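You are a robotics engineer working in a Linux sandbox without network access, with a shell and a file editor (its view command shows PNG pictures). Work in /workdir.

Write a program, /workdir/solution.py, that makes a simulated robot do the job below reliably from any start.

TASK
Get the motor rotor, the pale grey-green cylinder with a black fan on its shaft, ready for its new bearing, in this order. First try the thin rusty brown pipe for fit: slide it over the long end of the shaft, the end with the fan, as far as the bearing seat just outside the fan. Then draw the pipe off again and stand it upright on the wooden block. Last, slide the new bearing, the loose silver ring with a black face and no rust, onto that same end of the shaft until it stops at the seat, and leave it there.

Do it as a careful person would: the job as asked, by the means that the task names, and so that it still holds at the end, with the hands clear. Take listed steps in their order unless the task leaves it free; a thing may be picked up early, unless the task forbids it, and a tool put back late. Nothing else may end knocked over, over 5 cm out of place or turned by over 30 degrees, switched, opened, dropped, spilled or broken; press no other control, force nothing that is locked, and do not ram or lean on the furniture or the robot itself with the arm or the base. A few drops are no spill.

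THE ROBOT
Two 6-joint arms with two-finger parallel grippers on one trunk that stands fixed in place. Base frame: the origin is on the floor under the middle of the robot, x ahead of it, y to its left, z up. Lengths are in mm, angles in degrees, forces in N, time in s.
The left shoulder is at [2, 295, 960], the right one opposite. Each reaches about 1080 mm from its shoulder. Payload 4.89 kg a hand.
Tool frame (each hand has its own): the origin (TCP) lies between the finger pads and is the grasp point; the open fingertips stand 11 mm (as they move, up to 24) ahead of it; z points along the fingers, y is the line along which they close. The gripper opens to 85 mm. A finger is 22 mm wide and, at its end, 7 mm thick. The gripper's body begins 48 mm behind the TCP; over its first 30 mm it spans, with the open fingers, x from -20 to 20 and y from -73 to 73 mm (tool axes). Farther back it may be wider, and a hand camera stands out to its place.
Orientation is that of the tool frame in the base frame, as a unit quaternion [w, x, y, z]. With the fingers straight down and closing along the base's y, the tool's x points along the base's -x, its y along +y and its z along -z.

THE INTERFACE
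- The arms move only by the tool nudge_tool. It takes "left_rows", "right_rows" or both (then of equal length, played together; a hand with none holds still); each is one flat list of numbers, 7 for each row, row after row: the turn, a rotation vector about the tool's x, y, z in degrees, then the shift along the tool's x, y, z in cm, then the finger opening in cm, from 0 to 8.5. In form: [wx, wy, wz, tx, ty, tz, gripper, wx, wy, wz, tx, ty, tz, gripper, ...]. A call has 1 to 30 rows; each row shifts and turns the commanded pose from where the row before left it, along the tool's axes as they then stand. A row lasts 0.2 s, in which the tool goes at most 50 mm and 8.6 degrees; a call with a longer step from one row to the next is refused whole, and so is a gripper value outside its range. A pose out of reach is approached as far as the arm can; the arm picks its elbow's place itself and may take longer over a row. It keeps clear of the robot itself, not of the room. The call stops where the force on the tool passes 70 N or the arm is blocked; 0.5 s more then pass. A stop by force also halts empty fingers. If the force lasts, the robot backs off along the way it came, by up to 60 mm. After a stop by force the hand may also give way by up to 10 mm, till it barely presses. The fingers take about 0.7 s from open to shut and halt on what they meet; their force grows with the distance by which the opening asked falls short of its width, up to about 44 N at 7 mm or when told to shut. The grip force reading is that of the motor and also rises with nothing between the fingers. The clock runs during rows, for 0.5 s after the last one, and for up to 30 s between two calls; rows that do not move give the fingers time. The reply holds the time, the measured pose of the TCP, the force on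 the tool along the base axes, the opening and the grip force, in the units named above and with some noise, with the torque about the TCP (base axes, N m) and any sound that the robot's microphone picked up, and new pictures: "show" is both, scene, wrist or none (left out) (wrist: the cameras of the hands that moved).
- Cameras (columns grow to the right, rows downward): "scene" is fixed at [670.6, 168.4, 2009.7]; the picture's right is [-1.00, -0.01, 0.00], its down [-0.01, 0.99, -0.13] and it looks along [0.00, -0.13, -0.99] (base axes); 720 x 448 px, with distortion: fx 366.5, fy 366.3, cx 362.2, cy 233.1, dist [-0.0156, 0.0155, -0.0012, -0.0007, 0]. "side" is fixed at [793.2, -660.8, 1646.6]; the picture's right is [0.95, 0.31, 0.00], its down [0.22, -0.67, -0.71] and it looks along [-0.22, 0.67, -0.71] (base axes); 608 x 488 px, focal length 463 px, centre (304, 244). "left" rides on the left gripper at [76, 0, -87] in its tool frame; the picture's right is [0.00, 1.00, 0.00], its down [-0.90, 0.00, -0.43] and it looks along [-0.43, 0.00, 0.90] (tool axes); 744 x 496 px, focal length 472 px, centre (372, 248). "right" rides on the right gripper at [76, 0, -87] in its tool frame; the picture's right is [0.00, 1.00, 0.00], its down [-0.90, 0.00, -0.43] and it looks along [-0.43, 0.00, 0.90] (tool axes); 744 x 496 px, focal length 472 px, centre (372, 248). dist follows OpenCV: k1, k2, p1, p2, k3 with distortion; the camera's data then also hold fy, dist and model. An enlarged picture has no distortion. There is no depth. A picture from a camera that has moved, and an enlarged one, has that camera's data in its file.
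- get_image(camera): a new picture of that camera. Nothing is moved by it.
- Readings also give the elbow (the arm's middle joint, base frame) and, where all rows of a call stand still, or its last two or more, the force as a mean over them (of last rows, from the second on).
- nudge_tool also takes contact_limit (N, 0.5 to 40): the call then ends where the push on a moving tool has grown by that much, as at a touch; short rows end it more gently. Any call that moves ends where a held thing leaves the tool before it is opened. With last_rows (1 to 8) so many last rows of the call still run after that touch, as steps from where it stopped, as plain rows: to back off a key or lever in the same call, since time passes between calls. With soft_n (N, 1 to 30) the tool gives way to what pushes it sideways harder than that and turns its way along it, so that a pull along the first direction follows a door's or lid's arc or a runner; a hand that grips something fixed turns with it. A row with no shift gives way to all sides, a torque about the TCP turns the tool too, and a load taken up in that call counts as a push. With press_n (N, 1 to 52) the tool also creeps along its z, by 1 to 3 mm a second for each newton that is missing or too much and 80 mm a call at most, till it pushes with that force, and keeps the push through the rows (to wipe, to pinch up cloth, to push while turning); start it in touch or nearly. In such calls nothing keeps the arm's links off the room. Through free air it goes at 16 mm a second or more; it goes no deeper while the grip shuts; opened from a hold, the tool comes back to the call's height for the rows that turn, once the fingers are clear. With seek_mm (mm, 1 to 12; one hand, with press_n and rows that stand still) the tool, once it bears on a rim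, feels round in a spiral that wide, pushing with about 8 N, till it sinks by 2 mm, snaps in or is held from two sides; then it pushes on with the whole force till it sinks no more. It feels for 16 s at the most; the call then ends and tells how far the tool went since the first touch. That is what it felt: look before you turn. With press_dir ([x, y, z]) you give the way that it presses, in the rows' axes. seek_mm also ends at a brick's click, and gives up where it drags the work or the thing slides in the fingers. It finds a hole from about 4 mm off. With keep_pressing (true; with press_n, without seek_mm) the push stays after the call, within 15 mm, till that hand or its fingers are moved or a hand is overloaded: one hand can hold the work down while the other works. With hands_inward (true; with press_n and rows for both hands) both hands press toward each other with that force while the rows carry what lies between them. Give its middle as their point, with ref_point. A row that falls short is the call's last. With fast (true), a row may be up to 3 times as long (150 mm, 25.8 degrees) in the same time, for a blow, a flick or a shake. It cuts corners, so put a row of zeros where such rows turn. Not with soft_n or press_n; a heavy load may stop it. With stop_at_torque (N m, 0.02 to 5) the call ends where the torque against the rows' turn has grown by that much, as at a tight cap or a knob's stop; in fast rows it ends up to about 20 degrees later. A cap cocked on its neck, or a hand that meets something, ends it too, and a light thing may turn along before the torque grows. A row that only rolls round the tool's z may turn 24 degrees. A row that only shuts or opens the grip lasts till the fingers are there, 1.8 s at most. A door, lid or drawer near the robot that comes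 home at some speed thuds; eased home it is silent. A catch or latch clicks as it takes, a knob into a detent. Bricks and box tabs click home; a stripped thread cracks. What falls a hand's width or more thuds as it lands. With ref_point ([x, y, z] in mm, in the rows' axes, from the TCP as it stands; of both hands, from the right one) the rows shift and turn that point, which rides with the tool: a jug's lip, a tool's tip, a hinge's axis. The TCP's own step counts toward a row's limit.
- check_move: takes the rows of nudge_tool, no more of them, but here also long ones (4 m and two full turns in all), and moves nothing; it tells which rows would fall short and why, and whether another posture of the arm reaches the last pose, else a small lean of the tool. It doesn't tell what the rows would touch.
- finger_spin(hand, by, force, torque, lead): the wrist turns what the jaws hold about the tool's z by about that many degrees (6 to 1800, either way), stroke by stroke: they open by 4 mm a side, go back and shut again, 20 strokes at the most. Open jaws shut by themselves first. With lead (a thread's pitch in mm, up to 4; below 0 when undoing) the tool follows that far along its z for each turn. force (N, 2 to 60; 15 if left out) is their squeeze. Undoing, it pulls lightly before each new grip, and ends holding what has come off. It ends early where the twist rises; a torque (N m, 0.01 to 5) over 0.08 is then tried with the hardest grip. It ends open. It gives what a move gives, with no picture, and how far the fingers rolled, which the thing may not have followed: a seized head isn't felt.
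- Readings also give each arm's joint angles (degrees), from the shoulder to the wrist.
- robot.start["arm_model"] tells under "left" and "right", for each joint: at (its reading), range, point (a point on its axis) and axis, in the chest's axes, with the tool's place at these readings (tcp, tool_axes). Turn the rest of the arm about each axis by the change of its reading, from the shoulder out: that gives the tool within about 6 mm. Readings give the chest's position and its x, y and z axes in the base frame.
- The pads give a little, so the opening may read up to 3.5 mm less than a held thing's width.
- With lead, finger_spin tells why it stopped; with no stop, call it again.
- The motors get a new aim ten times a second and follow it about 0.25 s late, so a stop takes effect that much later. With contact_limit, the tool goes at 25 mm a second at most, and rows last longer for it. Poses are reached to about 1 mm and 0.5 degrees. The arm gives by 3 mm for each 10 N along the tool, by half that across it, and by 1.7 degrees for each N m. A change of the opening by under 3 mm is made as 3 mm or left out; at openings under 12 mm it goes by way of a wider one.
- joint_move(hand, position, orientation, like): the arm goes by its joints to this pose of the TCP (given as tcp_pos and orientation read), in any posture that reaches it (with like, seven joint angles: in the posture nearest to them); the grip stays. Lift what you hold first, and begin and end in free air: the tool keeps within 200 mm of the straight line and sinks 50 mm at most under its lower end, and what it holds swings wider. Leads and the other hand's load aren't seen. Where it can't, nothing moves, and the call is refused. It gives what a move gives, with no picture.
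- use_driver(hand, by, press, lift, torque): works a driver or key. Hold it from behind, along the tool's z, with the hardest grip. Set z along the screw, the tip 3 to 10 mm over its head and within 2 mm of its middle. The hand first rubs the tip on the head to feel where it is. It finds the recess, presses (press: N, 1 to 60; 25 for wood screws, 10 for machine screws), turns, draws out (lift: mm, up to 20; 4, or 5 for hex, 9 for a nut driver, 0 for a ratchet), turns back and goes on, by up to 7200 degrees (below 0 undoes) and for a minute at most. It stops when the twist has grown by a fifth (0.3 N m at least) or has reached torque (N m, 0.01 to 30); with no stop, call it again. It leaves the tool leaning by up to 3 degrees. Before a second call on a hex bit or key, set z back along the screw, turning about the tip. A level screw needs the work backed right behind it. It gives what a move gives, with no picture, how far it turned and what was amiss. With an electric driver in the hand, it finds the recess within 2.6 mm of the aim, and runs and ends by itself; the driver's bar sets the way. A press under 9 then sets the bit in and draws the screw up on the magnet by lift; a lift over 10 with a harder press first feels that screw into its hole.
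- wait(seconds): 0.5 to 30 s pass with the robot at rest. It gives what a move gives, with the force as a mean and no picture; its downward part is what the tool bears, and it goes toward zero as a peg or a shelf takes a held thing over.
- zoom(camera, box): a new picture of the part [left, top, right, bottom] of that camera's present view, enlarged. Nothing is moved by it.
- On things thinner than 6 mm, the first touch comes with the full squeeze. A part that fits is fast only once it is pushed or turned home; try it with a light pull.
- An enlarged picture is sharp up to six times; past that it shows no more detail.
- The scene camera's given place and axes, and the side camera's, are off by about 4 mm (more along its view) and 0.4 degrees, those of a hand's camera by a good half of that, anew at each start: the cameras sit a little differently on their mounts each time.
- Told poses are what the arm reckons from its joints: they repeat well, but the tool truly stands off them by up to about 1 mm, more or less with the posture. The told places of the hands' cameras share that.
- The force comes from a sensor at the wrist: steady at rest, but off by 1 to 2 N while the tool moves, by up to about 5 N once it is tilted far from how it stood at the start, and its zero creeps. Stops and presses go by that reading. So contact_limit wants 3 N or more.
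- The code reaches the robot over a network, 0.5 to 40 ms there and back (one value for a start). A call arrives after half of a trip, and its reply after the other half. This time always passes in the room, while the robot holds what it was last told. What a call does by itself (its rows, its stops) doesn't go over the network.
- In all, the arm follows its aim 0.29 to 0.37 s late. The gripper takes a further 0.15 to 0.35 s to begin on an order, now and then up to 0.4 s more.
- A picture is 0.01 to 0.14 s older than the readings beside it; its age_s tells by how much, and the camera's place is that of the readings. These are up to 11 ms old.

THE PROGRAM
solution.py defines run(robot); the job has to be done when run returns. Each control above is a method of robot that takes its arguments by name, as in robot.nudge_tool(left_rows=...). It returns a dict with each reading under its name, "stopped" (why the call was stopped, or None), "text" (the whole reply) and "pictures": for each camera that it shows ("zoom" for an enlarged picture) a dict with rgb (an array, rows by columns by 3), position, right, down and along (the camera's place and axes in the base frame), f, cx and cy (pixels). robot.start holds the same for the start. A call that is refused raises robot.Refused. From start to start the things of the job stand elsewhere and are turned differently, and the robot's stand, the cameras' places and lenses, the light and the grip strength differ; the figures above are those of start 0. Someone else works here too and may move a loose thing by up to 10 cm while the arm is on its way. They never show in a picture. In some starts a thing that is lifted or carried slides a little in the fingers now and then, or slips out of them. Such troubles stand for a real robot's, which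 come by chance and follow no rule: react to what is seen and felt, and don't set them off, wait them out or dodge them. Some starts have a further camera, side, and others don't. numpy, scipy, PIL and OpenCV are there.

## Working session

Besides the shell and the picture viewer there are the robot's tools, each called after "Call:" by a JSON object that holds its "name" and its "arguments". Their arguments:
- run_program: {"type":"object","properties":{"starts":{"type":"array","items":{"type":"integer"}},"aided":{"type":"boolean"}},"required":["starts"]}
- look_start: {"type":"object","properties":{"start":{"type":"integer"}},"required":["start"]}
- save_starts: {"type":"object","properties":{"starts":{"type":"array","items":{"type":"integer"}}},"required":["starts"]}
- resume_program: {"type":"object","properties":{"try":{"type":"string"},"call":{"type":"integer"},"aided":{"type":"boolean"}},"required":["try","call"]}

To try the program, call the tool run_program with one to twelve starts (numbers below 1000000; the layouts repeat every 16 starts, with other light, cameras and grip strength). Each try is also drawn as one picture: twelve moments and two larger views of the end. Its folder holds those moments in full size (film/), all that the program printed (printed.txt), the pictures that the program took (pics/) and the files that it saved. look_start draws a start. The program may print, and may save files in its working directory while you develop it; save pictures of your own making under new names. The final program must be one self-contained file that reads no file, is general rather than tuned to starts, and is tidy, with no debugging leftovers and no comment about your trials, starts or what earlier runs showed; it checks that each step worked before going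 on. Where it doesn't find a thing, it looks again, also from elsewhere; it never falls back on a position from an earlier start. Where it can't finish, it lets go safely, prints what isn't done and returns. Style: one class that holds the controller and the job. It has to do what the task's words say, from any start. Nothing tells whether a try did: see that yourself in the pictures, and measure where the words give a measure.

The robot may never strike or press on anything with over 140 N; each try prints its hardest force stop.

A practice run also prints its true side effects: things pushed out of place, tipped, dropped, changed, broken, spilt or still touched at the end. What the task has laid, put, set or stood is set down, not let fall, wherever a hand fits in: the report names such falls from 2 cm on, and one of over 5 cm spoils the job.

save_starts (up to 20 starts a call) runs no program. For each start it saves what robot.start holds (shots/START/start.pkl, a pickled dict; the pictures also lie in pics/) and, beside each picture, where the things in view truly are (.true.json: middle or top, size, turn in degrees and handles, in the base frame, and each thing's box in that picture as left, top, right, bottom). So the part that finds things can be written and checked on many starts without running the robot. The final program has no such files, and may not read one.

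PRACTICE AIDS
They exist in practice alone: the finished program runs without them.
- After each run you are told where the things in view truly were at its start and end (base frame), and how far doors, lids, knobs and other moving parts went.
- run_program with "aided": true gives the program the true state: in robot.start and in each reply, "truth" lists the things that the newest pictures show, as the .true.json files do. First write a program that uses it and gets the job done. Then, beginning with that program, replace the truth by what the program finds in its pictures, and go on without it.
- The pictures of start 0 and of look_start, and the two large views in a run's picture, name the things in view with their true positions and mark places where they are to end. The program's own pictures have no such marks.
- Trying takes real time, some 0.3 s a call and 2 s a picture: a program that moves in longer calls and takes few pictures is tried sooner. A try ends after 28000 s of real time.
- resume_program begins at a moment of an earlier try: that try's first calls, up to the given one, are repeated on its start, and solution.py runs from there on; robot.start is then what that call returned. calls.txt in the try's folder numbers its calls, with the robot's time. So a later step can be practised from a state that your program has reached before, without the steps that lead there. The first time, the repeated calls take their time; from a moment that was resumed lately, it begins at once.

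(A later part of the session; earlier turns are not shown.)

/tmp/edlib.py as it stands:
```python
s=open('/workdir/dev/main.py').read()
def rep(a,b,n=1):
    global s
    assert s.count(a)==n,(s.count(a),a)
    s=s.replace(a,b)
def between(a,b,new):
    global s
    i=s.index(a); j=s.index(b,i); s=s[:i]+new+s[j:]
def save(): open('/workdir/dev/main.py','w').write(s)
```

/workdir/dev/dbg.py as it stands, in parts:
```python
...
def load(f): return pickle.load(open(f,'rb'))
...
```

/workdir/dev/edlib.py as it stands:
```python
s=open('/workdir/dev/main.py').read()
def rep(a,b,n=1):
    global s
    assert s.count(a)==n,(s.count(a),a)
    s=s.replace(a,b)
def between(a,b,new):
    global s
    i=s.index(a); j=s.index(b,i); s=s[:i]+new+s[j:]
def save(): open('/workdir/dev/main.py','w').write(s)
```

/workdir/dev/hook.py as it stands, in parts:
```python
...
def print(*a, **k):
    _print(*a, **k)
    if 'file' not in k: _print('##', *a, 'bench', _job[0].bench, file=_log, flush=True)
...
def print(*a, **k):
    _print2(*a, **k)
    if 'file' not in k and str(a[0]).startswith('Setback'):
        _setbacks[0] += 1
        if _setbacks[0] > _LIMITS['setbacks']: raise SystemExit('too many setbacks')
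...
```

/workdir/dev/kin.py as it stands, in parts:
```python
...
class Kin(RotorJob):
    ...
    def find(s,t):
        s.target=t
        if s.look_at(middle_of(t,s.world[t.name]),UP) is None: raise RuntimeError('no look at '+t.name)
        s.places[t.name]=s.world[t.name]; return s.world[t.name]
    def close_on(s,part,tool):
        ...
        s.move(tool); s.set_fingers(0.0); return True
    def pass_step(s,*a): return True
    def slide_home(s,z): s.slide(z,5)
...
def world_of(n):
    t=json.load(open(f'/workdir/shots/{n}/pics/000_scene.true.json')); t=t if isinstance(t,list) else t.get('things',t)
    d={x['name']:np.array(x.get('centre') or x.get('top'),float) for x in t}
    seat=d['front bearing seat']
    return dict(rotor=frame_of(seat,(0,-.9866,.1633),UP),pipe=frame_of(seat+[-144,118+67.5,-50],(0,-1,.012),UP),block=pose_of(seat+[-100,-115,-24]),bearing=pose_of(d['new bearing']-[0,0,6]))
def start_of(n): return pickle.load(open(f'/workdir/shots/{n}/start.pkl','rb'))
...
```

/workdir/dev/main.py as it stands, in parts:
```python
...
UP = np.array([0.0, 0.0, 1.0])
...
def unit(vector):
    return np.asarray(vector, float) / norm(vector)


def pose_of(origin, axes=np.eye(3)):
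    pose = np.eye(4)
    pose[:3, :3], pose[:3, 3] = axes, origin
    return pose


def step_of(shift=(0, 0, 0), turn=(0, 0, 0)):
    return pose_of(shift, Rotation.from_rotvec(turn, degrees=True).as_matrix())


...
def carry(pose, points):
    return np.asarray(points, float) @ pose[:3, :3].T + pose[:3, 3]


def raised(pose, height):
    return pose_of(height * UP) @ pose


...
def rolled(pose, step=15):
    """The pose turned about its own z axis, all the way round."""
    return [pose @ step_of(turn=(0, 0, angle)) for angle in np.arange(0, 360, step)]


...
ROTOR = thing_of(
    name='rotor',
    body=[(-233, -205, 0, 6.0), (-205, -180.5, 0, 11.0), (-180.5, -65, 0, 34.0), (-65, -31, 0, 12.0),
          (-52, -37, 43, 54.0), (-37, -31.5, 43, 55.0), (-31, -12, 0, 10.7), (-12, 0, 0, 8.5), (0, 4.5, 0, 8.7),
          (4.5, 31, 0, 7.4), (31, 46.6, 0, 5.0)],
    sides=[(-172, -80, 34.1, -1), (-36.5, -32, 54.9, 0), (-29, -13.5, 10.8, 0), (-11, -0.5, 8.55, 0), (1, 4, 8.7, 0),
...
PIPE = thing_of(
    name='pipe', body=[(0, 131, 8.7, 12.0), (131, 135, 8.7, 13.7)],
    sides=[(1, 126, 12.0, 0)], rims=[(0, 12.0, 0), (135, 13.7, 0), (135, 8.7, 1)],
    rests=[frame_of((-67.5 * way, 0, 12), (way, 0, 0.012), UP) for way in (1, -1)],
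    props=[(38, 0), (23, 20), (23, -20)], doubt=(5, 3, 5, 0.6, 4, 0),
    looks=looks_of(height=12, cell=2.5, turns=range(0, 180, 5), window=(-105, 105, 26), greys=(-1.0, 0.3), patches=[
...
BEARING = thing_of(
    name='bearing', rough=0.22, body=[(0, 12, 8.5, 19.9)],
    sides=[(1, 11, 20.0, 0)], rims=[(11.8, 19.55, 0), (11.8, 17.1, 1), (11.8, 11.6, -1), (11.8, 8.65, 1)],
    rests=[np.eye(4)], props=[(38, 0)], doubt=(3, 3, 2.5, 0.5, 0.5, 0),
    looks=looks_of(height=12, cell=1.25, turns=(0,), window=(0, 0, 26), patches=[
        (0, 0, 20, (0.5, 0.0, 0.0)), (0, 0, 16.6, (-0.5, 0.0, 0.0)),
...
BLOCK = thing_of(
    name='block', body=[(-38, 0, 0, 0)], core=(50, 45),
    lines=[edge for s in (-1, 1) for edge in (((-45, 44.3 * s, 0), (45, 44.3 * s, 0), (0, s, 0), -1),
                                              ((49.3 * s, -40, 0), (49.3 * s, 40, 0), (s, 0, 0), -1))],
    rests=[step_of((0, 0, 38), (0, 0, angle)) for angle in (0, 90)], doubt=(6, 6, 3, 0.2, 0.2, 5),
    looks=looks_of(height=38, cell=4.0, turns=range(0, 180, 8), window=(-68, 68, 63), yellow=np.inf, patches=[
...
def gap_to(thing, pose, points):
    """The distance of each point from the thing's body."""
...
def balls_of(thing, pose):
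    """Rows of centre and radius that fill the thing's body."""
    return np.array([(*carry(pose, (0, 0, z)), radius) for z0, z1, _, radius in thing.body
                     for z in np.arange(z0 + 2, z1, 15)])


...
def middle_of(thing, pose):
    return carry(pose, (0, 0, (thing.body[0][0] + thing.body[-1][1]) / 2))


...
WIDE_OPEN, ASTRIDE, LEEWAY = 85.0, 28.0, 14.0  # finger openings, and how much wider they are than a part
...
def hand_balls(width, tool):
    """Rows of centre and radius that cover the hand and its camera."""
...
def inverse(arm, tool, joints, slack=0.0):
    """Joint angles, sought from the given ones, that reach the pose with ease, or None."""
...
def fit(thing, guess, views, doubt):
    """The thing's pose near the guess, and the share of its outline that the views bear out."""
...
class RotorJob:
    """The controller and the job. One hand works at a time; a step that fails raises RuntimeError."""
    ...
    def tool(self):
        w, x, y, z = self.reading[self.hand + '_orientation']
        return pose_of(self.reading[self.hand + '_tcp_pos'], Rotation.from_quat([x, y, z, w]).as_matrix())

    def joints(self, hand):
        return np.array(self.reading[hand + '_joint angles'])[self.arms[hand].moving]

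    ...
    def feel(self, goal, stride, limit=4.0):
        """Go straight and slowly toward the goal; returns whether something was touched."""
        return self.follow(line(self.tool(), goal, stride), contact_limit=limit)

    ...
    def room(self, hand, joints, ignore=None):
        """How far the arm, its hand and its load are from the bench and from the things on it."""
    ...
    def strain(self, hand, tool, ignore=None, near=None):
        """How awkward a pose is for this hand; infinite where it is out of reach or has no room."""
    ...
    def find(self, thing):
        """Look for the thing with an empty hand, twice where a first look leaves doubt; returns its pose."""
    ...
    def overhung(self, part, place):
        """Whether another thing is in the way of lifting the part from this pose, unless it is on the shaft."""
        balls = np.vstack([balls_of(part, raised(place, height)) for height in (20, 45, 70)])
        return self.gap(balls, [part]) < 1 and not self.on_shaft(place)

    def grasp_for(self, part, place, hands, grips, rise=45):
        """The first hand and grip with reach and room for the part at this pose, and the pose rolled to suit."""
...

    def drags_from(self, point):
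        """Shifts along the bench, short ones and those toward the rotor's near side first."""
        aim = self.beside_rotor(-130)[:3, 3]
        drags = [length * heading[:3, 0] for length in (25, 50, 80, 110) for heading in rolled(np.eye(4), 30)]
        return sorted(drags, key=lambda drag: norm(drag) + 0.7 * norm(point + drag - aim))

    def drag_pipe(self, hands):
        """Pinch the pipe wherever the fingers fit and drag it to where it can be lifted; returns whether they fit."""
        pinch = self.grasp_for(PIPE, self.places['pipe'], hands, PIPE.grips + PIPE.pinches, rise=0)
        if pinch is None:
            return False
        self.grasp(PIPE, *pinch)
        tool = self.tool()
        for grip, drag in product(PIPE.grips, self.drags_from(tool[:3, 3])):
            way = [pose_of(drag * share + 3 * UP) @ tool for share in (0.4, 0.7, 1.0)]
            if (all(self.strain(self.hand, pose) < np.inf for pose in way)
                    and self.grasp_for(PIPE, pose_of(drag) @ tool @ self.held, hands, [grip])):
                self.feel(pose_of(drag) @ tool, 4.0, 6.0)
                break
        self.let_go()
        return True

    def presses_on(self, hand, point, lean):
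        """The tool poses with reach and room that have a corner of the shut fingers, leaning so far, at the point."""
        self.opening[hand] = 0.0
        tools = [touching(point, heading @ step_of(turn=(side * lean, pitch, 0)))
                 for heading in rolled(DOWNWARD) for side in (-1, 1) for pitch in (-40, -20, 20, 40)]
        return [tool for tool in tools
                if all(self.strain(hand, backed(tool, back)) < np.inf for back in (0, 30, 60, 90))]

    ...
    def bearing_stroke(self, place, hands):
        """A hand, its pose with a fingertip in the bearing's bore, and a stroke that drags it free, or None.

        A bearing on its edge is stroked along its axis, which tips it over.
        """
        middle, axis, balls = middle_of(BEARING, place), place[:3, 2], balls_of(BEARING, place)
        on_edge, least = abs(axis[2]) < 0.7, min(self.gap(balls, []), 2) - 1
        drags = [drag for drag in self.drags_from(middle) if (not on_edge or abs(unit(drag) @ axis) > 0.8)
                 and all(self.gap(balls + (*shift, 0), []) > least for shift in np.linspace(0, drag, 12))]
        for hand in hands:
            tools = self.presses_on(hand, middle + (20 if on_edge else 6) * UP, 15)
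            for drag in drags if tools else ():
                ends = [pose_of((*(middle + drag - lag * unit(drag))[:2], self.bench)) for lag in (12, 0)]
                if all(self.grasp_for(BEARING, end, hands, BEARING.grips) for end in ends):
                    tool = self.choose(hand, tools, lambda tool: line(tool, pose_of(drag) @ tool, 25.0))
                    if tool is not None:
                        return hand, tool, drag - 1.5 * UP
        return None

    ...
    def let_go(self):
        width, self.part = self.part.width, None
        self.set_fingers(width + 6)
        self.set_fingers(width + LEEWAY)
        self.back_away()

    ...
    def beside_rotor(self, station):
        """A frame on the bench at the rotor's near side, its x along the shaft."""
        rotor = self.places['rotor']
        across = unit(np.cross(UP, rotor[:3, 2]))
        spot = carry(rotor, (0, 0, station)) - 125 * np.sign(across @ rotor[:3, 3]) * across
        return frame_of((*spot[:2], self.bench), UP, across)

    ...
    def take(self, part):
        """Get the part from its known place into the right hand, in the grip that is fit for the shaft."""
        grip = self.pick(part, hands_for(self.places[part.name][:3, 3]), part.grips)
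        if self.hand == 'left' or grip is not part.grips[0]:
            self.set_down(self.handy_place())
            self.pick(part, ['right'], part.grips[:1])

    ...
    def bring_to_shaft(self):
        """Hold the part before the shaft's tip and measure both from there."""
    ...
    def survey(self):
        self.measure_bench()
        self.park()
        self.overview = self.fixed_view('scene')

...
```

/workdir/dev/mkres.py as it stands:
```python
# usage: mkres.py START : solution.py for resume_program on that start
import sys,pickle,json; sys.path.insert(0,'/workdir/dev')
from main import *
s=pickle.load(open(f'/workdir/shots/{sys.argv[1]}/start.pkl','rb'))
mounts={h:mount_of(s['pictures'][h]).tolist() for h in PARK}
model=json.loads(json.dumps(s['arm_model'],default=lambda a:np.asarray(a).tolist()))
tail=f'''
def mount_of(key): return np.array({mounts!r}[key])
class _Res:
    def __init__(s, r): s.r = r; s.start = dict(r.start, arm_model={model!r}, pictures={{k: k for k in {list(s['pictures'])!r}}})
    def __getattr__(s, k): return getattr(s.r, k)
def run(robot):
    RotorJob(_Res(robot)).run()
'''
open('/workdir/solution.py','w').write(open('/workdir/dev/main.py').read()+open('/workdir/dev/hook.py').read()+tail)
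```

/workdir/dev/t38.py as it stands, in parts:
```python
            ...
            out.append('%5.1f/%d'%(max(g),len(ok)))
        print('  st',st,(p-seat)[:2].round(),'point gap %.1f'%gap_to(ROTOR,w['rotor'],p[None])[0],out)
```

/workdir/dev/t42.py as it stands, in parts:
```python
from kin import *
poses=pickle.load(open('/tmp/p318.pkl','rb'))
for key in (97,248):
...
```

```bash
cd /workdir/dev; cat > e43.py <<'E'
from edlib import *
rep("for length in (25, 50, 80, 110) for heading","for length in (25, 50, 80, 110, 140) for heading")
rep("drag it to where it can be lifted; returns whether they fit.","drag it to where it can be lifted; returns whether it came.")
rep("""                break
        self.let_go()
        return True
""","""                break
        came = norm((self.tool() - tool)[:3, 3]) > 8
        self.let_go()
        return came
""")
save()
E
python3 e43.py; awk 'length>120' main.py
cat > t43.py <<'E'
# coverage: pipe fallen anywhere along its way, between block, shaft and fan
from kin import *
import time
seed=int(sys.argv[1]); rng=np.random.default_rng(seed); N=int(sys.argv[2]); part=PIPE
def gap(world,pose):
    b=np.array([[0,0,z,12] for z in np.linspace(3,132,44)]); c=carry(pose,b[:,:3]); return min((gap_to(t,world[t.name],c)-b[:,3]).min() for t in (ROTOR,BLOCK))
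bad=0; k=0; t0=time.time()
while k<N and time.time()-t0<430:
    n=rng.integers(16); w=world_of(n); seat=w['rotor'][:3,3]*[1,1,0]+[0,0,860]
    x,y,yaw=rng.uniform(-90,30),rng.uniform(-90,40),rng.choice([rng.uniform(-100,-30),rng.uniform(-180,180)])
    f=step_of(seat+[x,y,0],(0,0,yaw)); w['pipe']=f@PIPE.rests[0]
    if k==0 and seed==1: n=14; w=world_of(14); seat=w['rotor'][:3,3]*[1,1,0]+[0,0,860]; w['pipe']=pickle.load(open('/tmp/p318.pkl','rb'))[97]
    if gap(w,w['pipe'])<-0.5: continue
    k+=1; job=Kin(start_of(n),w); job.survey(); job.find(BLOCK); job.find(ROTOR); used=[]
    def grasp(s,p,h,g,place):
        used.append(h[0]+str([i for i,x in enumerate(p.grips+p.pinches) if x is g][0])+'@%d,%d'%tuple((middle_of(p,place)-seat)[:2])); RotorJob.grasp(s,p,h,g,place)
    def rake(s,p,hands):
        a=s.places['pipe']; ok=RotorJob.rake(s,p,hands); used.append('roll'+s.hand[0] if ok else 'noroll')
        s.world['pipe']=pose_of(0.45*(s.places['pipe']-a)[:3,3])@a; return ok
    Kin.rake=rake; Kin.grasp=grasp; t=time.time()
    try: job.find(part); job.take(part); job.bring_to_shaft(); r='ok'
    except RuntimeError as e: r=str(e); bad+=1
    if r!='ok' or job.notes or len(used)>3 or k==1: print(n,'%.0f %.0f yaw %.0f'%(x,y,yaw),used,r,job.notes[:1],'%.0fs'%(time.time()-t),flush=True)
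print('bad',bad,'of',k)
E
export OMP_NUM_THREADS=1; (timeout 570 python3 t43.py 1 60 > /tmp/a1.txt 2>&1 &  timeout 570 python3 t43.py 2 60 > /tmp/a2.txt 2>&1; wait); cat /tmp/a1.txt /tmp/a2.txt
```

```text
14 24 -71 yaw -68 ['r6@-28,-13', 'rollr', 'r6@-34,-16', 'r0@5,-85'] ok [] 17s
1 -25 -54 yaw 169 ['r7@-25,-54', 'rollr', 'r7@-23,-46', 'rollr', 'r6@-22,-39', 'r0@-91,0'] ok ['IK fail travel<rake [ 831.1 -243.   978.1]'] 16s
4 -25 -64 yaw -30 ['r4@-24,-64', 'rollr', 'r4@-21,-58', 'rollr', 'r4@-17,-52', 'rollr', 'r4@-13,-45', 'r1@41,-141', 'r0@-125,128'] ok [] 46s
12 -45 -35 yaw -53 ['r3@-44,-35', 'rollr', 'r6@-39,-30', 'r0@-14,-74'] ok [] 14s
8 -31 -62 yaw -91 ['rollr', 'rollr', 'r11@-16,-62', 'rollr', 'r10@-9,-62', 'rollr', 'r0@-2,-62', 'r0@22,-62'] ok ['IK fail travel<rake [ 892.1 -299.2  967.9]'] 73s
3 -14 -43 yaw -170 ['r0@-14,-42', 'rollr', 'r0@-15,-35', 'rollr', 'r0@-16,-28', 'rollr', 'r0@-17,-21', 'r0@-97,-21'] ok [] 7s
2 -18 -53 yaw -90 ['r10@-17,-52', 'rollr', 'r10@-24,-52', 'r0@18,-77'] ok [] 27s
11 -26 -31 yaw -33 ['r4@-25,-31', 'rollr', 'r5@-29,-37', 'r0@-72,-12'] ok [] 13s
6 -37 -36 yaw -69 ['r11@-37,-35', 'rollr', 'r6@-30,-33', 'r0@-5,-76'] ok [] 13s
5 -40 -56 yaw -76 ['r13@-39,-55', 'rollr', 'r13@-32,-53', 'rollr', 'rollr', 'r13@-32,-53', 'rollr', 'rollr'] the pipe is out of reach [] 67s
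bad 1 of 41
13 -54 16 yaw -94 ['r4@-54,15', 'r0@-79,15'] ok [] 3s
10 -27 -62 yaw -93 ['rollr', 'r11@-20,-62', 'rollr', 'r10@-12,-62', 'rollr', 'r0@-5,-62', 'r0@19,-62'] ok [] 54s
15 -27 -89 yaw -90 ['rollr', 'rollr', 'r10@-12,-89', 'rollr', 'r0@-5,-88', 'r0@19,-88'] ok [] 70s
3 -39 -52 yaw -54 ['r5@-39,-51', 'rollr', 'r4@-33,-47', 'r0@-8,-90'] ok [] 13s
15 -31 -58 yaw -27 ['r6@-30,-58', 'rollr', 'r4@-27,-51', 'rollr', 'r4@-24,-45', 'rollr', 'r4@-21,-39', 'rollr', 'r4@-17,-32', 'rollr'] the pipe is out of reach ['IK fail travel<rake [ 862.6 -246.6  975.9]'] 51s
5 1 -43 yaw -54 ['r2@0,-42', 'rollr', 'r2@-5,-46', 'r1@34,-116', 'r0@-125,128'] ok [] 20s
5 17 -51 yaw -34 ['r10@17,-50', 'rollr', 'r9@13,-56', 'r0@-82,-1'] ok [] 28s
13 11 -23 yaw 176 ['r14@11,-22', 'rollr', 'r4@10,-30', 'rollr', 'r14@11,-22', 'rollr', 'r4@10,-30', 'rollr', 'r14@11,-22', 'rollr'] the pipe is out of reach [] 41s
15 -27 -48 yaw -30 ['r4@-27,-47', 'rollr', 'r4@-23,-41', 'rollr', 'r4@-20,-35', 'rollr', 'r4@-23,-41', 'rollr', 'r4@-20,-35', 'rollr'] the pipe is out of reach ['IK fail travel<rake [ 862.5 -244.8  975.9]'] 44s
bad 3 of 31
```

```bash
cd /workdir/dev; cat > e44.py <<'E'
from edlib import *
between("    def drags_from(self, point):","    def presses_on(self, hand, point, lean):",'''    def drags_for(self, part, place):
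        """Shifts on the bench that the part has room for, short ones and those toward the rotor's near side first."""
        balls, aim = balls_of(part, place), self.beside_rotor(-130)[:3, 3] - middle_of(part, place)
        least = min(self.gap(balls, [part]), 2) - 1
        headings = rolled(step_of(turn=(0, 0, np.degrees(np.arctan2(place[1, 2], place[0, 2])))), 30)
        drags = [length * heading[:3, 0] for length in (25, 50, 80, 110, 140) for heading in headings]
        drags.sort(key=lambda drag: norm(drag) + 0.7 * norm(drag - aim))
        return [drag for drag in drags
                if all(self.gap(balls + (*shift, 0), [part]) > least for shift in np.linspace(0, drag, 12))]

    def pinch_for(self, place, hands):
        """A grasp anywhere on the pipe, and a drag with it to where the pipe can be lifted, or None."""
        pinches = [self.grasp_for(PIPE, place, hands, [grip], rise=0) for grip in PIPE.grips + PIPE.pinches]
        for grip, drag in product(PIPE.grips, self.drags_for(PIPE, place)):
            way = [pose_of(shift + 3 * UP) for shift in np.linspace(0, drag, 6)]
            fitting = [(hand, pinch, pose) for hand, pinch, pose in filter(None, pinches)
                       if all(self.strain(hand, shift @ pose @ inv(pinch), PIPE) < np.inf for shift in way)]
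            if fitting and self.grasp_for(PIPE, pose_of(drag) @ place, hands, [grip]):
                return fitting[0], drag
        return None

    def drag_pipe(self, hands):
        """Pinch the pipe and drag it along the bench; returns whether it came."""
        plan = self.pinch_for(self.places['pipe'], hands)
        if plan is None:
            return False
        pinch, drag = plan
        self.grasp(PIPE, *pinch)
        start = self.tool()
        self.feel(pose_of(drag) @ start, 4.0, 6.0)
        came = norm((self.tool() - start)[:3, 3]) > 8
        self.let_go()
        return came

''')
rep('''        middle, axis, balls = middle_of(BEARING, place), place[:3, 2], balls_of(BEARING, place)
        on_edge, least = abs(axis[2]) < 0.7, min(self.gap(balls, []), 2) - 1
        drags = [drag for drag in self.drags_from(middle) if (not on_edge or abs(unit(drag) @ axis) > 0.8)
                 and all(self.gap(balls + (*shift, 0), []) > least for shift in np.linspace(0, drag, 12))]
''','''        middle, axis = middle_of(BEARING, place), place[:3, 2]
        on_edge = abs(axis[2]) < 0.7
        drags = [drag for drag in self.drags_for(BEARING, place) if not on_edge or abs(unit(drag) @ axis) > 0.8]
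''')
save()
E
python3 e44.py; awk 'length>120' main.py; grep -n drags_from main.py
export OMP_NUM_THREADS=1; (timeout 575 python3 t43.py 1 60 > /tmp/a1.txt 2>&1 &  timeout 575 python3 t43.py 2 60 > /tmp/a2.txt 2>&1; wait); cat /tmp/a1.txt /tmp/a2.txt
```

```text
14 24 -71 yaw -68 ['r6@-28,-13', 'r2@41,-134', 'r0@16,-134'] ok [] 30s
8 -31 -62 yaw -91 ['rollr', 'rollr', 'r11@-16,-62', 'rollr', 'rollr'] the pipe is out of reach [] 249s
bad 1 of 13
13 -54 16 yaw -94 ['r4@-54,15', 'r0@-79,17'] ok [] 12s
10 -27 -62 yaw -93 ['rollr', 'r11@-20,-62', 'rollr', 'rollr', 'rollr'] the pipe is out of reach [] 272s
15 -27 -89 yaw -90 ['rollr', 'rollr', 'r10@-12,-89', 'rollr', 'rollr'] the pipe is out of reach [] 189s
bad 2 of 8
```

```bash
cd /workdir/dev; cat > t44.py <<'E'
from kin import *
import time, cProfile, pstats
n,x,y,yaw=10,-27,-62,-93
w=world_of(n); seat=w['rotor'][:3,3]*[1,1,0]+[0,0,860]
job=Kin(start_of(n),w); job.survey(); job.find(BLOCK); job.find(ROTOR); hands=['right','left']
G=PIPE.grips+PIPE.pinches
def idx(g): return [i for i,q in enumerate(G) if q is g][0]
for dx in (7,14,22):
    place=step_of(seat+[x+dx,y,0],(0,0,yaw))@PIPE.rests[0]; job.places['pipe']=place
    t=time.time(); pr=cProfile.Profile(); pr.enable(); plan=job.pinch_for(place,hands); pr.disable()
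    print(middle_of(PIPE,place)-seat,plan and (plan[0][0],idx(plan[0][1]),plan[1]),'%.0fs'%(time.time()-t),'fit',[idx(g) for g in G if job.grasp_for(PIPE,place,hands,[g],rise=0)],len(job.drags_for(PIPE,place)))
pstats.Stats(pr).sort_stats('cumtime').print_stats(12)
E
OMP_NUM_THREADS=1 timeout 550 python3 t44.py | cut -c1-150
```

```text
[-20.  -62.   12.8] ('right', 11, array([ 41.9, -27.2,   0. ])) 22s fit [11] 20
[-13.  -62.   12.8] ('right', 10, array([49.9, -2.6,  0. ])) 18s fit [10, 11, 12, 14, 16] 21
[ -5.  -62.   12.8] ('right', 0, array([25. , -1.3,  0. ])) 14s fit [0, 2, 4, 6, 8, 10, 11, 12, 14, 16] 24
         18444971 function calls (18443189 primitive calls) in 13.686 seconds

   Ordered by: cumulative time
   List reduced from 145 to 12 due to restriction <12>

   ncalls  tottime  percall  cumtime  percall filename:lineno(function)
        1    0.000    0.000   13.685   13.685 /workdir/dev/main.py:940(pinch_for)
     4042    0.009    0.000   13.571    0.003 /workdir/dev/main.py:620(strain)
       19    0.002    0.000   13.283    0.699 /workdir/dev/main.py:886(grasp_for)
     1874    1.742    0.001   13.265    0.007 /workdir/dev/main.py:251(inverse)
       27    0.001    0.000   13.222    0.490 /workdir/dev/main.py:635(choose)
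     1296    0.001    0.000   13.208    0.010 {built-in method builtins.max}
     5184    0.002    0.000   13.207    0.003 /workdir/dev/main.py:637(<genexpr>)
    56666    1.883    0.000    5.253    0.000 /workdir/dev/main.py:240(forward)
   339996    1.518    0.000    1.518    0.000 {Rodrigues}
```

```bash
cd /workdir/dev; cat > t45.py <<'E'
from kin import *
n,x,y,yaw=10,-20,-62,-93
w=world_of(n); seat=w['rotor'][:3,3]*[1,1,0]+[0,0,860]; hands=['right','left']
place=step_of(seat+[x,y,0],(0,0,yaw))@PIPE.rests[0]; w['pipe']=place
job=Kin(start_of(n),w); job.survey(); job.find(BLOCK); job.find(ROTOR); job.find(PIPE)
print(job.drag_pipe(hands),job.notes); p=job.find(PIPE); print(middle_of(PIPE,p)-seat,p[:3,2],job.overhung(PIPE,p),[bool(job.grasp_for(PIPE,p,hands,[g])) for g in PIPE.grips])
for yy in (-62,-75,-89,-120):
  print(yy,[(xx,[int(bool(job.grasp_for(PIPE,step_of(seat+[xx,yy,0],(0,0,yaw))@PIPE.rests[0],hands,[g]))) for g in PIPE.grips]) for xx in (10,15,20,25,30,45)])
E
OMP_NUM_THREADS=1 timeout 550 python3 t45.py; grep -n "rests\[0\]\|w\['pipe'\]=" t43.py | cut -c1-160
```

```text
True []
[ 21.9 -89.2   7.2] [-0.1 -1.   0. ] False [False, False]
-62 [(10, [0, 0]), (15, [0, 0]), (20, [1, 0]), (25, [1, 0]), (30, [1, 0]), (45, [1, 0])]
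-75 [(10, [0, 0]), (15, [0, 0]), (20, [1, 0]), (25, [1, 0]), (30, [1, 0]), (45, [1, 0])]
-89 [(10, [0, 0]), (15, [1, 0]), (20, [1, 0]), (25, [1, 0]), (30, [1, 0]), (45, [1, 0])]
-120 [(10, [1, 0]), (15, [1, 0]), (20, [1, 0]), (25, [1, 0]), (30, [1, 0]), (45, [1, 0])]
11:    f=step_of(seat+[x,y,0],(0,0,yaw)); w['pipe']=f@PIPE.rests[0]
12:    if k==0 and seed==1: n=14; w=world_of(14); seat=w['rotor'][:3,3]*[1,1,0]+[0,0,860]; w['pipe']=pickle.load(open('/tmp/p318.pkl','rb'))[97]
```

```bash
cd /workdir/dev; python3 - <<'E'
s=open('kin.py').read()
s=s.replace("""        s.target=t
""","""        s.target=t
        if t is PIPE and abs(s.world['pipe'][2,2])<0.2 and s.world['pipe'][2,3]<880: s.world['pipe']=raised(s.world['pipe'],872.8-middle_of(PIPE,s.world['pipe'])[2])
""")
s=s.replace("""    def pass_step(s,*a)""","""    def strain(s,hand,tool,ignore=None,near=None):
        if tool[2,2]>=-0.2: return np.inf
        if ignore is not None and (s.part is None or s.part is ignore):
            b=hand_balls(ignore.width+LEEWAY,tool)
            if (b[:,2]-b[:,3]).min()-s.bench<-1.1 or s.gap(b,[ignore,s.part])<0.9: return np.inf
        return RotorJob.strain(s,hand,tool,ignore,near)
    def pass_step(s,*a)""")
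open('kin.py','w').write(s)
E
export OMP_NUM_THREADS=1; (timeout 575 python3 t43.py 1 60 > /tmp/a1.txt 2>&1 &  timeout 575 python3 t43.py 2 60 > /tmp/a2.txt 2>&1; wait); cat /tmp/a1.txt /tmp/a2.txt
```

```text
14 24 -71 yaw -68 ['r6@-28,-13', 'r0@41,-134'] ok [] 4s
8 -31 -62 yaw -91 ['rollr', 'rollr', 'r11@-16,-62', 'r0@22,-132'] ok [] 16s
13 -12 -14 yaw -161 ['rollr', 'rollr', 'rollr', 'rollr', 'rollr'] the pipe is out of reach [] 21s
10 -51 -20 yaw -72 ['rollr', 'rollr', 'rollr', 'rollr', 'rollr'] the pipe is out of reach [] 19s
5 -40 -56 yaw -76 ['rollr', 'rollr', 'rollr', 'rollr', 'rollr'] the pipe is out of reach [] 32s
4 17 5 yaw -5 ['rollr', 'rollr', 'r15@15,-8', 'r1@-94,1', 'r0@-125,128'] ok [] 18s
bad 3 of 59
13 -54 16 yaw -94 ['r4@-54,15', 'r0@-79,17'] ok [] 2s
15 -27 -89 yaw -90 ['rollr', 'rollr', 'r10@-12,-89', 'r0@30,-63'] ok [] 16s
6 -16 -0 yaw 13 ['rollr', 'rollr', 'rollr', 'rollr', 'rollr'] the pipe is out of reach [] 24s
10 -11 -64 yaw 110 ['r1@-11,-63', 'r0@-125,128'] ok ['IK fail travel<set_down [ 833.6 -205.6 1039.5]'] 2s
14 -29 -83 yaw -87 ['rollr', 'rollr', 'r10@-14,-81', 'r0@35,-79'] ok [] 17s
0 -40 -31 yaw 103 ['rollr', 'rollr', 'rollr', 'rollr', 'rollr'] the pipe is out of reach [] 21s
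0 -36 -73 yaw -82 ['rollr', 'rollr', 'r14@-21,-70', 'r0@58,-59'] ok [] 19s
bad 2 of 60
```

```bash
cd /workdir/dev; cat > t46.py <<'E'
from kin import *
G=PIPE.grips+PIPE.pinches; hands=['right','left']
def idx(g): return [i for i,q in enumerate(G) if q is g][0]
for n,x,y,yaw in ((13,-12,-14,-161),(10,-51,-20,-72),(5,-40,-56,-76),(6,-16,0,13),(0,-40,-31,103)):
    w=world_of(n); seat=w['rotor'][:3,3]*[1,1,0]+[0,0,860]
    place=step_of(seat+[x,y,0],(0,0,yaw))@PIPE.rests[0]; w['pipe']=place
    job=Kin(start_of(n),w); job.survey(); job.find(BLOCK); job.find(ROTOR); job.find(PIPE); print(n,x,y,yaw)
    for k in range(4):
        place=job.places['pipe']; drags=job.drags_for(PIPE,place)
        pins=[p for p in (job.grasp_for(PIPE,place,hands,[g],rise=0) for g in G) if p]
        free=[d for d in drags if job.grasp_for(PIPE,pose_of(d)@place,hands,PIPE.grips)]
        best=[(d[:2].round().tolist(),max([min(job.gap(hand_balls(24,pose_of(s+3*UP)@p[2]@inv(p[1])),[PIPE]) for s in np.linspace(0,d,6)) for p in pins],default=-99).__round__(1)) for d in free]
        print('  ',(middle_of(PIPE,place)-seat)[:2],'gap %.1f'%job.gap(balls_of(PIPE,place),[PIPE]),'pinches',[idx(p[1]) for p in pins],'drags',len(drags),'freeing',best[:6])
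        job.rake(PIPE,hands); job.places['pipe']=pose_of(0.45*(job.places['pipe']-place)[:3,3])@place
E
OMP_NUM_THREADS=1 timeout 570 python3 t46.py | sed 's/np.float64//g'
```

```text
13 -12 -14 -161
   [-12. -14.] gap 9.6 pinches [0, 4, 12, 14, 16] drags 14 freeing [([108.0, -21.0], (-14.6)), ([137.0, -27.0], (-8.8))]
   [ -9.7 -20.8] gap 14.2 pinches [0, 2, 4, 12, 14, 15] drags 14 freeing [([108.0, -21.0], (7.6)), ([137.0, -27.0], (7.6))]
   [-12. -14.] gap 9.6 pinches [0, 4, 12, 14, 16] drags 14 freeing [([108.0, -21.0], (-14.6)), ([137.0, -27.0], (-8.8))]
   [ -9.7 -20.8] gap 14.2 pinches [0, 2, 4, 12, 14, 15] drags 14 freeing [([108.0, -21.0], (7.6)), ([137.0, -27.0], (7.6))]
10 -51 -20 -72
   [-51. -20.] gap 3.8 pinches [3, 10, 11] drags 9 freeing [([-43.0, 133.0], (-10.0)), ([43.0, -133.0], (-12.5))]
   [-44.2 -17.8] gap 6.6 pinches [10, 11] drags 10 freeing [([34.0, -105.0], (-14.0)), ([43.0, -133.0], (-14.0))]
   [-51. -20.] gap 3.8 pinches [3, 10, 11] drags 9 freeing [([-43.0, 133.0], (-10.0)), ([43.0, -133.0], (-12.5))]
   [-44.2 -17.8] gap 6.6 pinches [10, 11] drags 10 freeing [([34.0, -105.0], (-14.0)), ([43.0, -133.0], (-14.0))]
5 -40 -56 -76
   [-40. -56.] gap 1.2 pinches [13, 15, 17] drags 16 freeing [([35.0, -36.0], (-7.8)), ([77.0, -22.0], (-10.7)), ([76.0, -79.0], (-6.7)), ([27.0, -107.0], (-12.5)), ([34.0, -136.0], (-12.5))]
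   [-33.  -54.3] gap 7.5 pinches [13, 15, 17] drags 19 freeing [([77.0, -22.0], (-13.9)), ([76.0, -79.0], (-10.2)), ([27.0, -107.0], (-10.2)), ([34.0, -136.0], (-10.2))]
   [-26.  -52.5] gap 3.0 pinches [] drags 17 freeing [([77.0, -22.0], -99), ([56.0, -58.0], -99), ([76.0, -79.0], -99), ([27.0, -107.0], -99), ([34.0, -136.0], -99)]
   [-33.  -54.3] gap 7.5 pinches [13, 15, 17] drags 19 freeing [([77.0, -22.0], (-13.9)), ([76.0, -79.0], (-10.2)), ([27.0, -107.0], (-10.2)), ([34.0, -136.0], (-10.2))]
6 -16 0 13
   [-16.  -0.] gap 0.2 pinches [7, 9, 13, 15, 17] drags 19 freeing [([105.0, -32.0], (-12.8)), ([75.0, -80.0], (0.1)), ([134.0, -41.0], (-8.4)), ([95.0, -102.0], (1.5))]
   [-14.4  -7. ] gap 6.8 pinches [5, 7, 9, 13, 15, 17] drags 22 freeing [([105.0, -32.0], (-11.4)), ([75.0, -80.0], (-0.2)), ([134.0, -41.0], (-8.6))]
   [-12.8 -14. ] gap 13.6 pinches [1, 3, 5, 7, 13, 14, 15, 17] drags 21 freeing [([105.0, -32.0], (5.2)), ([134.0, -41.0], (5.2))]
   [-11.1 -21. ] gap 20.5 pinches [1, 3, 5, 13, 14, 15, 16, 17] drags 20 freeing [([105.0, -32.0], (11.0)), ([134.0, -41.0], (11.0))]
0 -40 -31 103
   [-40. -31.] gap 0.9 pinches [10, 11, 12] drags 7 freeing [([31.0, -136.0], (-13.7))]
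   [-47.  -32.6] gap -0.7 pinches [10, 11, 12] drags 13 freeing [([95.0, -102.0], (-9.4))]
   [-40. -31.] gap 0.9 pinches [10, 11, 12] drags 7 freeing [([31.0, -136.0], (-13.7))]
   [-47.  -32.6] gap -0.7 pinches [10, 11, 12] drags 13 freeing [([95.0, -102.0], (-9.4))]
```

```bash
cd /workdir/dev; cat > e45.py <<'E'
from edlib import *
between("    def pinch_for(self, place, hands):","    def drag_pipe(self, hands):",'''    def pinch_for(self, place, hands):
        """A grasp anywhere on the pipe and a drag with it, or None.

        The drag ends where the pipe can be lifted; failing that, it is one of the shortest, to change how it lies.
        """
        pinches = [self.grasp_for(PIPE, place, hands, [grip], rise=0) for grip in PIPE.grips + PIPE.pinches]
        plans = []
        for next_grip, drag in product(PIPE.grips, self.drags_for(PIPE, place)):
            way = [pose_of(shift + 3 * UP) for shift in np.linspace(0, drag, 6)]
            for hand, grip, pose in filter(None, pinches):
                if all(self.strain(hand, shift @ pose @ inv(grip), PIPE) < np.inf for shift in way):
                    plans.append(((hand, grip, pose), drag))
                    if self.grasp_for(PIPE, pose_of(drag) @ place, hands, [next_grip]):
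                        return plans[-1]
                    break
        return plans[self.random.integers(min(len(plans), 6))] if plans else None

''')
save()
E
python3 e45.py; awk 'length>120' main.py
python3 - <<'E'
s=open('t43.py').read()
s=s.replace("    if gap(w,w['pipe'])<-0.5: continue\n","""    if seed==0:
        n,x,y,yaw=((13,-12,-14,-161),(10,-51,-20,-72),(5,-40,-56,-76),(6,-16,0,13),(0,-40,-31,103),(13,11,-23,176),(15,-27,-48,-30))[k]; w=world_of(n); seat=w['rotor'][:3,3]*[1,1,0]+[0,0,860]; w['pipe']=step_of(seat+[x,y,0],(0,0,yaw))@PIPE.rests[0]
    elif gap(w,w['pipe'])<-0.5: continue
""")
open('t43.py','w').write(s)
E
export OMP_NUM_THREADS=1; (timeout 575 python3 t43.py 0 7 > /tmp/a1.txt 2>&1 &  timeout 575 python3 t43.py 3 110 > /tmp/a2.txt 2>&1; wait); cat /tmp/a1.txt /tmp/a2.txt
```

```text
13 -12 -14 yaw -161 ['r0@-11,-13', 'r2@-28,-32', 'r0@-106,-17'] ok [] 5s
5 -40 -56 yaw -76 ['r13@-40,-55', 'r13@-46,-31', 'r13@-40,-55', 'r13@-46,-31', 'r13@-40,-55'] the pipe is out of reach [] 21s
6 -16 0 yaw 13 ['r9@-16,0', 'r9@7,-7', 'r15@-16,-12', 'r1@-65,-24', 'r1@-89,-16', 'r0@-125,128'] ok [] 12s
bad 1 of 7
12 -62 14 yaw -59 ['r7@-61,14', 'r0@-83,1'] ok [] 3s
6 25 -22 yaw 4 ['r7@25,-22', 'r17@26,-47', 'r7@25,-22', 'r17@26,-47', 'r7@25,-22'] the pipe is out of reach [] 23s
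0 17 -62 yaw -3 ['r15@17,-61', 'rollr', 'r15@18,-29', 'r15@17,-54', 'r15@18,-29'] the pipe is out of reach [] 24s
4 -27 -69 yaw -92 ['rollr', 'rollr', 'r10@-12,-69', 'r0@37,-71'] ok [] 14s
11 -56 -13 yaw -66 ['r11@-55,-12', 'r11@-45,-35', 'r11@-55,-12', 'r11@-45,-35', 'r11@-55,-12'] the pipe is out of reach [] 13s
4 -46 -35 yaw -73 ['r10@-45,-35', 'r10@-52,-11', 'r10@-45,-35', 'r10@-52,-11', 'r10@-45,-35'] the pipe is out of reach [] 12s
bad 4 of 80
```

```bash
cd /workdir/dev; cat > e46.py <<'E'
from edlib import *
rep("""        The drag ends where the pipe can be lifted; failing that, it is one of the shortest, to change how it lies.
""","""        The drag ends where the pipe can be lifted; failing that, chance picks a short one or none.
""")
rep("        plans = []\n        for next_grip","        plans = [None]\n        for next_grip")
rep("min(len(plans), 6))] if plans else None","min(len(plans), 5))]")
save()
E
python3 e46.py
python3 - <<'E'
s=open('t43.py').read()
s=s.replace("((13,-12,-14,-161),(10,-51,-20,-72),(5,-40,-56,-76),(6,-16,0,13),(0,-40,-31,103),(13,11,-23,176),(15,-27,-48,-30))[k]","((13,-12,-14,-161),(10,-51,-20,-72),(5,-40,-56,-76),(6,-16,0,13),(0,-40,-31,103),(6,25,-22,4),(0,17,-62,-3),(11,-56,-13,-66),(4,-46,-35,-73))[k]")
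s=s.replace("""    try: job.find(part); job.take(part); job.bring_to_shaft(); r='ok'
    except RuntimeError as e: r=str(e); bad+=1
""","""    for attempt in range(3):
        try: job.find(part); job.take(part); job.bring_to_shaft(); r='ok'; break
        except RuntimeError as e: r=str(e)
    bad+=r!='ok'
""")
open('t43.py','w').write(s)
E
export OMP_NUM_THREADS=1; (timeout 575 python3 t43.py 0 9 > /tmp/a1.txt 2>&1 &  timeout 575 python3 t43.py 4 110 > /tmp/a2.txt 2>&1; wait); cat /tmp/a1.txt /tmp/a2.txt
```

```text
13 -12 -14 yaw -161 ['rollr', 'rollr', 'r4@-11,-13', 'r13@12,-18', 'r10@36,-10', 'r0@73,-43'] ok [] 18s
10 -51 -20 yaw -72 ['rollr', 'rollr', 'r10@-51,-19', 'r10@-45,4', 'r0@-94,14'] ok [] 11s
5 -40 -56 yaw -76 ['rollr', 'rollr', 'rollr', 'r13@-33,-54', 'r11@-39,-29', 'r11@-45,-5', 'rollr', 'r13@-46,-31', 'r17@-40,-55', 'r8@-27,-104', 'r0@-3,-98'] ok [] 44s
6 -16 0 yaw 13 ['rollr', 'rollr', 'r17@-12,-14', 'r15@-37,-19', 'r17@-12,-14', 'r1@-37,-19', 'r1@-13,-26', 'r15@-61,-12', 'r0@-197,-43'] ok [] 23s
0 -40 -31 yaw 103 ['rollr', 'rollr', 'r10@-39,-31', 'r13@-45,-6', 'r0@-100,51'] ok [] 13s
0 17 -62 yaw -3 ['rollr', 'rollr', 'rollr', 'r15@18,-40', 'r9@6,-18', 'r1@-103,-12', 'r0@-125,128'] ok [] 31s
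4 -46 -35 yaw -73 ['rollr', 'rollr', 'r13@-46,-34', 'r15@-38,-58', 'r14@-31,-82', 'r0@-7,-75'] ok [] 21s
bad 0 of 9
4 6 -67 yaw -39 ['r4@6,-67', 'r0@-17,-76'] ok [] 5s
4 23 -3 yaw -1 ['rollr', 'r17@23,-10', 'r1@-116,-8', 'r0@-125,128'] ok [] 10s
7 -73 -47 yaw 0 ['rollr', 'rollr', 'l10@-73,-32', 'r1@-95,-20', 'r0@-124,128'] ok [] 12s
8 -28 -73 yaw -97 ['rollr', 'rollr', 'r10@-13,-74', 'r0@6,-120'] ok [] 16s
13 -26 -80 yaw -91 ['rollr', 'rollr', 'r10@-12,-79', 'r0@37,-80'] ok [] 16s
14 -16 -32 yaw 129 ['r1@-15,-31', 'r1@-15,-31', 'r1@-15,-31'] there is no free way for the hand [] 19s
4 -13 -18 yaw 19 ['rollr', 'rollr', 'r5@-12,-17', 'r7@11,-22', 'r7@16,2', 'r1@52,-101', 'r0@-125,128'] ok [] 23s
bad 1 of 80
```

```bash
cd /workdir/dev; cat > t47.py <<'E'
from kin import *
import traceback
n,x,y,yaw=14,-16,-32,129
w=world_of(n); seat=w['rotor'][:3,3]*[1,1,0]+[0,0,860]
w['pipe']=step_of(seat+[x,y,0],(0,0,yaw))@PIPE.rests[0]
job=Kin(start_of(n),w); job.survey(); job.find(BLOCK); job.find(ROTOR); job.find(PIPE)
try: job.take(PIPE); print('ok')
except RuntimeError: print(traceback.format_exc()[-700:])
t=job.tool(); arm=job.arms['right']; print(job.part and job.part.name,t[:3,3],t[:3,2],job.joints('right'),job.room('right',job.joints('right')))
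for up in (0,10,20,30,40,60,80):
    q=inverse(arm,raised(t,up),job.joints('right'),8); print(up,q,q is not None and job.room('right',q))
E
OMP_NUM_THREADS=1 timeout 550 python3 t47.py
```

```text
elf.pick(part, hands_for(self.places[part.name][:3, 3]), part.grips)
  File "/workdir/dev/main.py", line 1034, in pick
    if not drags_left or not (part is PIPE and self.drag_pipe(hands) or self.rake(part, hands)):
                                               ~~~~~~~~~~~~~~^^^^^^^
  File "/workdir/dev/main.py", line 963, in drag_pipe
    self.grasp(PIPE, *pinch)
    ~~~~~~~~~~^^^^^^^^^^^^^^
  File "/workdir/dev/main.py", line 901, in grasp
    self.travel(backed(place @ inv(grip), 60))
    ~~~~~~~~~~~^^^^^^^^^^^^^^^^^^^^^^^^^^^^^^^
  File "/workdir/dev/main.py", line 702, in travel
    raise RuntimeError('there is no free way for the hand')
RuntimeError: there is no free way for the hand

None [ 420. -480. 1240.] [-0.  0. -1.] [-31.  -18.4  90.7  72.4  90.  -31. ] (np.float64(356.7456276541918), np.float64(424.9247187272528))
0 [-31.  -18.4  90.7  72.4  90.  -31. ] (np.float64(356.7456276541918), np.float64(424.9247187272528))
10 [-31.  -17.9  88.9  71.   90.  -31. ] (np.float64(366.74585214855597), np.float64(432.4764632312149))
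20 [-31.  -17.5  87.1  69.6  90.  -31. ] (np.float64(376.74515726056666), np.float64(440.12551084250475))
30 [-31.  -17.   85.2  68.2  90.  -31. ] (np.float64(386.74332971938975), np.float64(447.86632136607705))
40 [-31.  -16.5  83.3  66.8  90.  -31. ] (np.float64(396.7393376188081), np.float64(455.6932474004224))
60 [-31.  -15.3  79.3  63.9  90.  -31. ] (np.float64(416.71845188049156), np.float64(471.58213459644))
80 [-31.  -14.1  75.1  61.   90.  -31. ] (np.float64(436.7458492450528), np.float64(487.8117317538639))
```

Call:
{"name": "save_starts", "arguments": {"starts": [318]}}

```text
shots/318: start.pkl, pics/000_scene.true.json, pics/000_right.true.json, pics/000_left.true.json, pics/000_side.true.json
```

```bash
cd /workdir/dev; OMP_NUM_THREADS=1 python3 mkres.py 318; python3 -m py_compile ../solution.py; sed -n '66,92p' ../runs/030_start318/calls.txt | tr '\n' ';'
```

```text
66 129.1 s get_image;67 134.7 s zoom;68 140.0 s nudge_tool;69 141.1 s wait;70 141.1 s get_image;71 151.2 s zoom;72 154.6 s nudge_tool;73 155.7 s wait;74 155.7 s get_image;75 162.2 s zoom;76 169.4 s nudge_tool;77 170.5 s wait;78 170.5 s get_image;79 171.8 s nudge_tool;80 174.8 s nudge_tool;81 177.4 s nudge_tool;82 178.2 s nudge_tool;83 179.4 s nudge_tool;84 186.2 s nudge_tool;85 187.4 s nudge_tool;86 191.0 s nudge_tool;87 195.1 s nudge_tool;88 196.2 s wait;89 196.2 s get_image;90 203.3 s zoom;91 210.9 s nudge_tool;92 212.0 s wait;
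```

Call:
{"name": "resume_program", "arguments": {"try": "030_start318", "call": 88}}

```text
start 318: the program ran to its end; ended at 717 s after 215 calls; force stops 0; side effects: none; picture: runs/032_start318/film.png
truly, at the start (base frame, mm): steel drift pipe middle [696.0, -67.0, 873.0], turned 0.0 degrees; front bearing seat top [840.0, -185.0, 922.0], turned -90.0 degrees; hardwood block top [740.0, -300.0, 898.0], turned -90.0 degrees; new bearing middle [942.0, 399.0, 866.0], turned 159.0 degrees
truly, at the end (base frame, mm): steel drift pipe middle [733.0, -300.0, 965.0], turned -46.0 degrees; front bearing seat top [841.0, -185.0, 922.0], turned -90.0 degrees; hardwood block top [740.0, -300.0, 898.0], turned -90.0 degrees; new bearing middle [841.0, -191.0, 923.0], turned 58.0 degrees
truly, parts that move: upper puller jaw turns from -6 (shut) to 28 (open) degrees: 21 at the start, 21 to 21 on the way, 21 at the end; front puller jaw turns from -6 (shut) to 28 (open) degrees: -0.3 at the start, -0.3 to -0.3 on the way, -0.3 at the end; puller spindle slides from -60 (shut) to 2 (open) mm: 0 at the start, 0 to 0 on the way, 0 at the end; puller screw turns from -14400 (shut) to 480 (open) degrees: -0 at the start, -0 to -0 on the way, -0 at the end; rear puller jaw turns from -6 (shut) to 28 (open) degrees: -0 at the start, -0 to -0 on the way, -0 at the end; new bearing inner race turns from 0 (shut) to 360 (open) degrees: 0 at the start, -0.3 to 0.8 on the way, 0.5 at the end; shaft seal box lid turns from 0 (shut) to 150 (open) degrees: -0 at the start, -0 to -0 on the way, -0 at the end; repair kit box lid turns from 0 (shut) to 150 (open) degrees: -0 at the start, -0 to -0 on the way, -0 at the end
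Done: surveying the bench.
Setback: the pipe has left the fingers.
Setback: the pipe is not seen where it should be.
Done: trying the pipe on the shaft.
Done: standing the pipe on the block.
Done: sliding the bearing to its seat.
Done: seeing that the pipe still stands.
```

```bash
cd /workdir/runs/032_start318; grep -E "^##|feel<drag_pipe|feel<rake|pipe confirm<grasp|set_fingers<close_on|travel<grasp" log.txt | cut -c1-190 | head -40
```

```text
## Done: surveying the bench. bench 859.5
 278.4 r travel<grasp<drag_pipe n=20 at [845.3, -256.2, 949.6] F=[-0.4, -0.4, 0.6] w=37.6 q=[-2, 50, 46, 88, 78, -123] 
  fit031 pipe confirm<grasp<drag_pipe s=0.82 at [ 776.9 -140.6  872.6] z [0.514, -0.857, 0.015] moved [ 1.01  0.14  0.46 -0.09 -0.11]
 288.9 r set_fingers<close_on<grasp n=1 at [838.0, -243.1, 888.2] F=[-2.1, 0.0, 0.2] w=23.6 q=[0, 51, 53, 96, 78, -122] 
 297.4 r feel<drag_pipe<pick n=36 at [911.2, -364.3, 889.3] F=[-0.4, -0.3, 0.4] w=23.6 q=[-8, 64, 28, 82, 79, -130] 
 315.4 r travel<grasp<pick n=14 at [888.1, -360.2, 941.0] F=[-1.5, 0.0, -0.9] w=38.4 q=[-14, 54, 43, 85, 60, -141] mouth [-13.68  18.28  75.42] 
  fit039 pipe confirm<grasp<pick s=0.83 at [ 851.5 -261.7  872.2] z [0.505, -0.863, 0.019] moved [ 0.22  0.6  -0.17  0.58  0.33]
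 324.9 r set_fingers<close_on<grasp n=1 at [885.4, -328.7, 891.8] F=[-0.7, 0.4, 0.1] w=24.0 q=[-12, 55, 48, 92, 60, -139] mouth [-17.17 -24.73  36.87] 
## Setback: the pipe has left the fingers. bench 859.5
 396.4 r travel<grasp<drag_pipe n=22 at [960.7, -273.5, 944.6] F=[-0.5, 1.0, 1.0] w=37.9 q=[-4, 51, 56, 130, 70, -130] 
  fit072 pipe confirm<grasp<drag_pipe s=0.78 at [ 948.5 -193.4  872.3] z [0.639, -0.769, 0.014] moved [ 0.61 -1.29  0.31 -0.16 -0.08]
 405.7 r set_fingers<close_on<grasp n=1 at [985.2, -253.8, 891.7] F=[-0.3, 0.1, 0.5] w=24.0 q=[-3, 58, 50, 132, 71, -129] 
 414.1 r feel<drag_pipe<pick n=36 at [848.3, -277.6, 891.3] F=[0.0, 0.8, 0.9] w=24.0 q=[-6, 40, 86, 148, 70, -131] mouth [-27.86 -54.32  22.38] 
 443.6 r travel<grasp<pick n=14 at [857.4, -310.9, 945.4] F=[-1.0, -0.4, -0.1] w=37.9 q=[-10, 49, 50, 88, 62, -144] 
  fit106 pipe confirm<grasp<pick s=0.46 at [ 812.8 -219.4  869.1] z [0.617, -0.784, 0.065] moved [ 0.06 -2.57  1.09  0.5   1.01]
## Setback: the pipe is not seen where it should be. bench 859.5
 486.2 r travel<grasp<pick n=16 at [855.9, -308.3, 944.3] F=[-1.1, 1.0, 0.3] w=37.9 q=[-10, 48, 52, 90, 62, -144] 
  fit153 pipe confirm<grasp<pick s=0.53 at [ 813.8 -220.1  866.9] z [0.615, -0.784, 0.084] moved [-0.5  -3.33  2.72  0.41  1.68]
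 495.5 r set_fingers<close_on<grasp n=1 at [856.6, -280.4, 891.9] F=[-0.9, 0.3, 0.4] w=24.0 q=[-8, 51, 54, 96, 62, -143] mouth [-30.95 -25.78  36.45] 
## Done: trying the pipe on the shaft. bench 859.5
## Done: standing the pipe on the block. bench 859.5
 586.3 l travel<grasp<pick n=23 at [918.5, 435.5, 932.5] F=[-0.3, 1.8, -1.7] w=54.4 q=[-20, 49, 61, 116, 53, 102] 
 596.8 l set_fingers<close_on<grasp n=1 at [939.1, 404.2, 886.2] F=[0.6, 2.6, -1.9] w=39.6 q=[-17, 53, 60, 123, 53, 106] 
 640.4 r travel<grasp<pick n=30 at [693.7, -21.9, 932.0] F=[2.2, -1.4, 2.5] w=54.4 q=[33, 43, 68, 109, 128, -86] 
 650.2 r set_fingers<close_on<grasp n=1 at [713.5, -53.6, 886.5] F=[3.1, -1.2, 1.3] w=39.6 q=[30, 45, 73, 118, 128, -90] 
## Done: sliding the bearing to its seat. bench 859.5
## Done: seeing that the pipe still stands. bench 859.5
```

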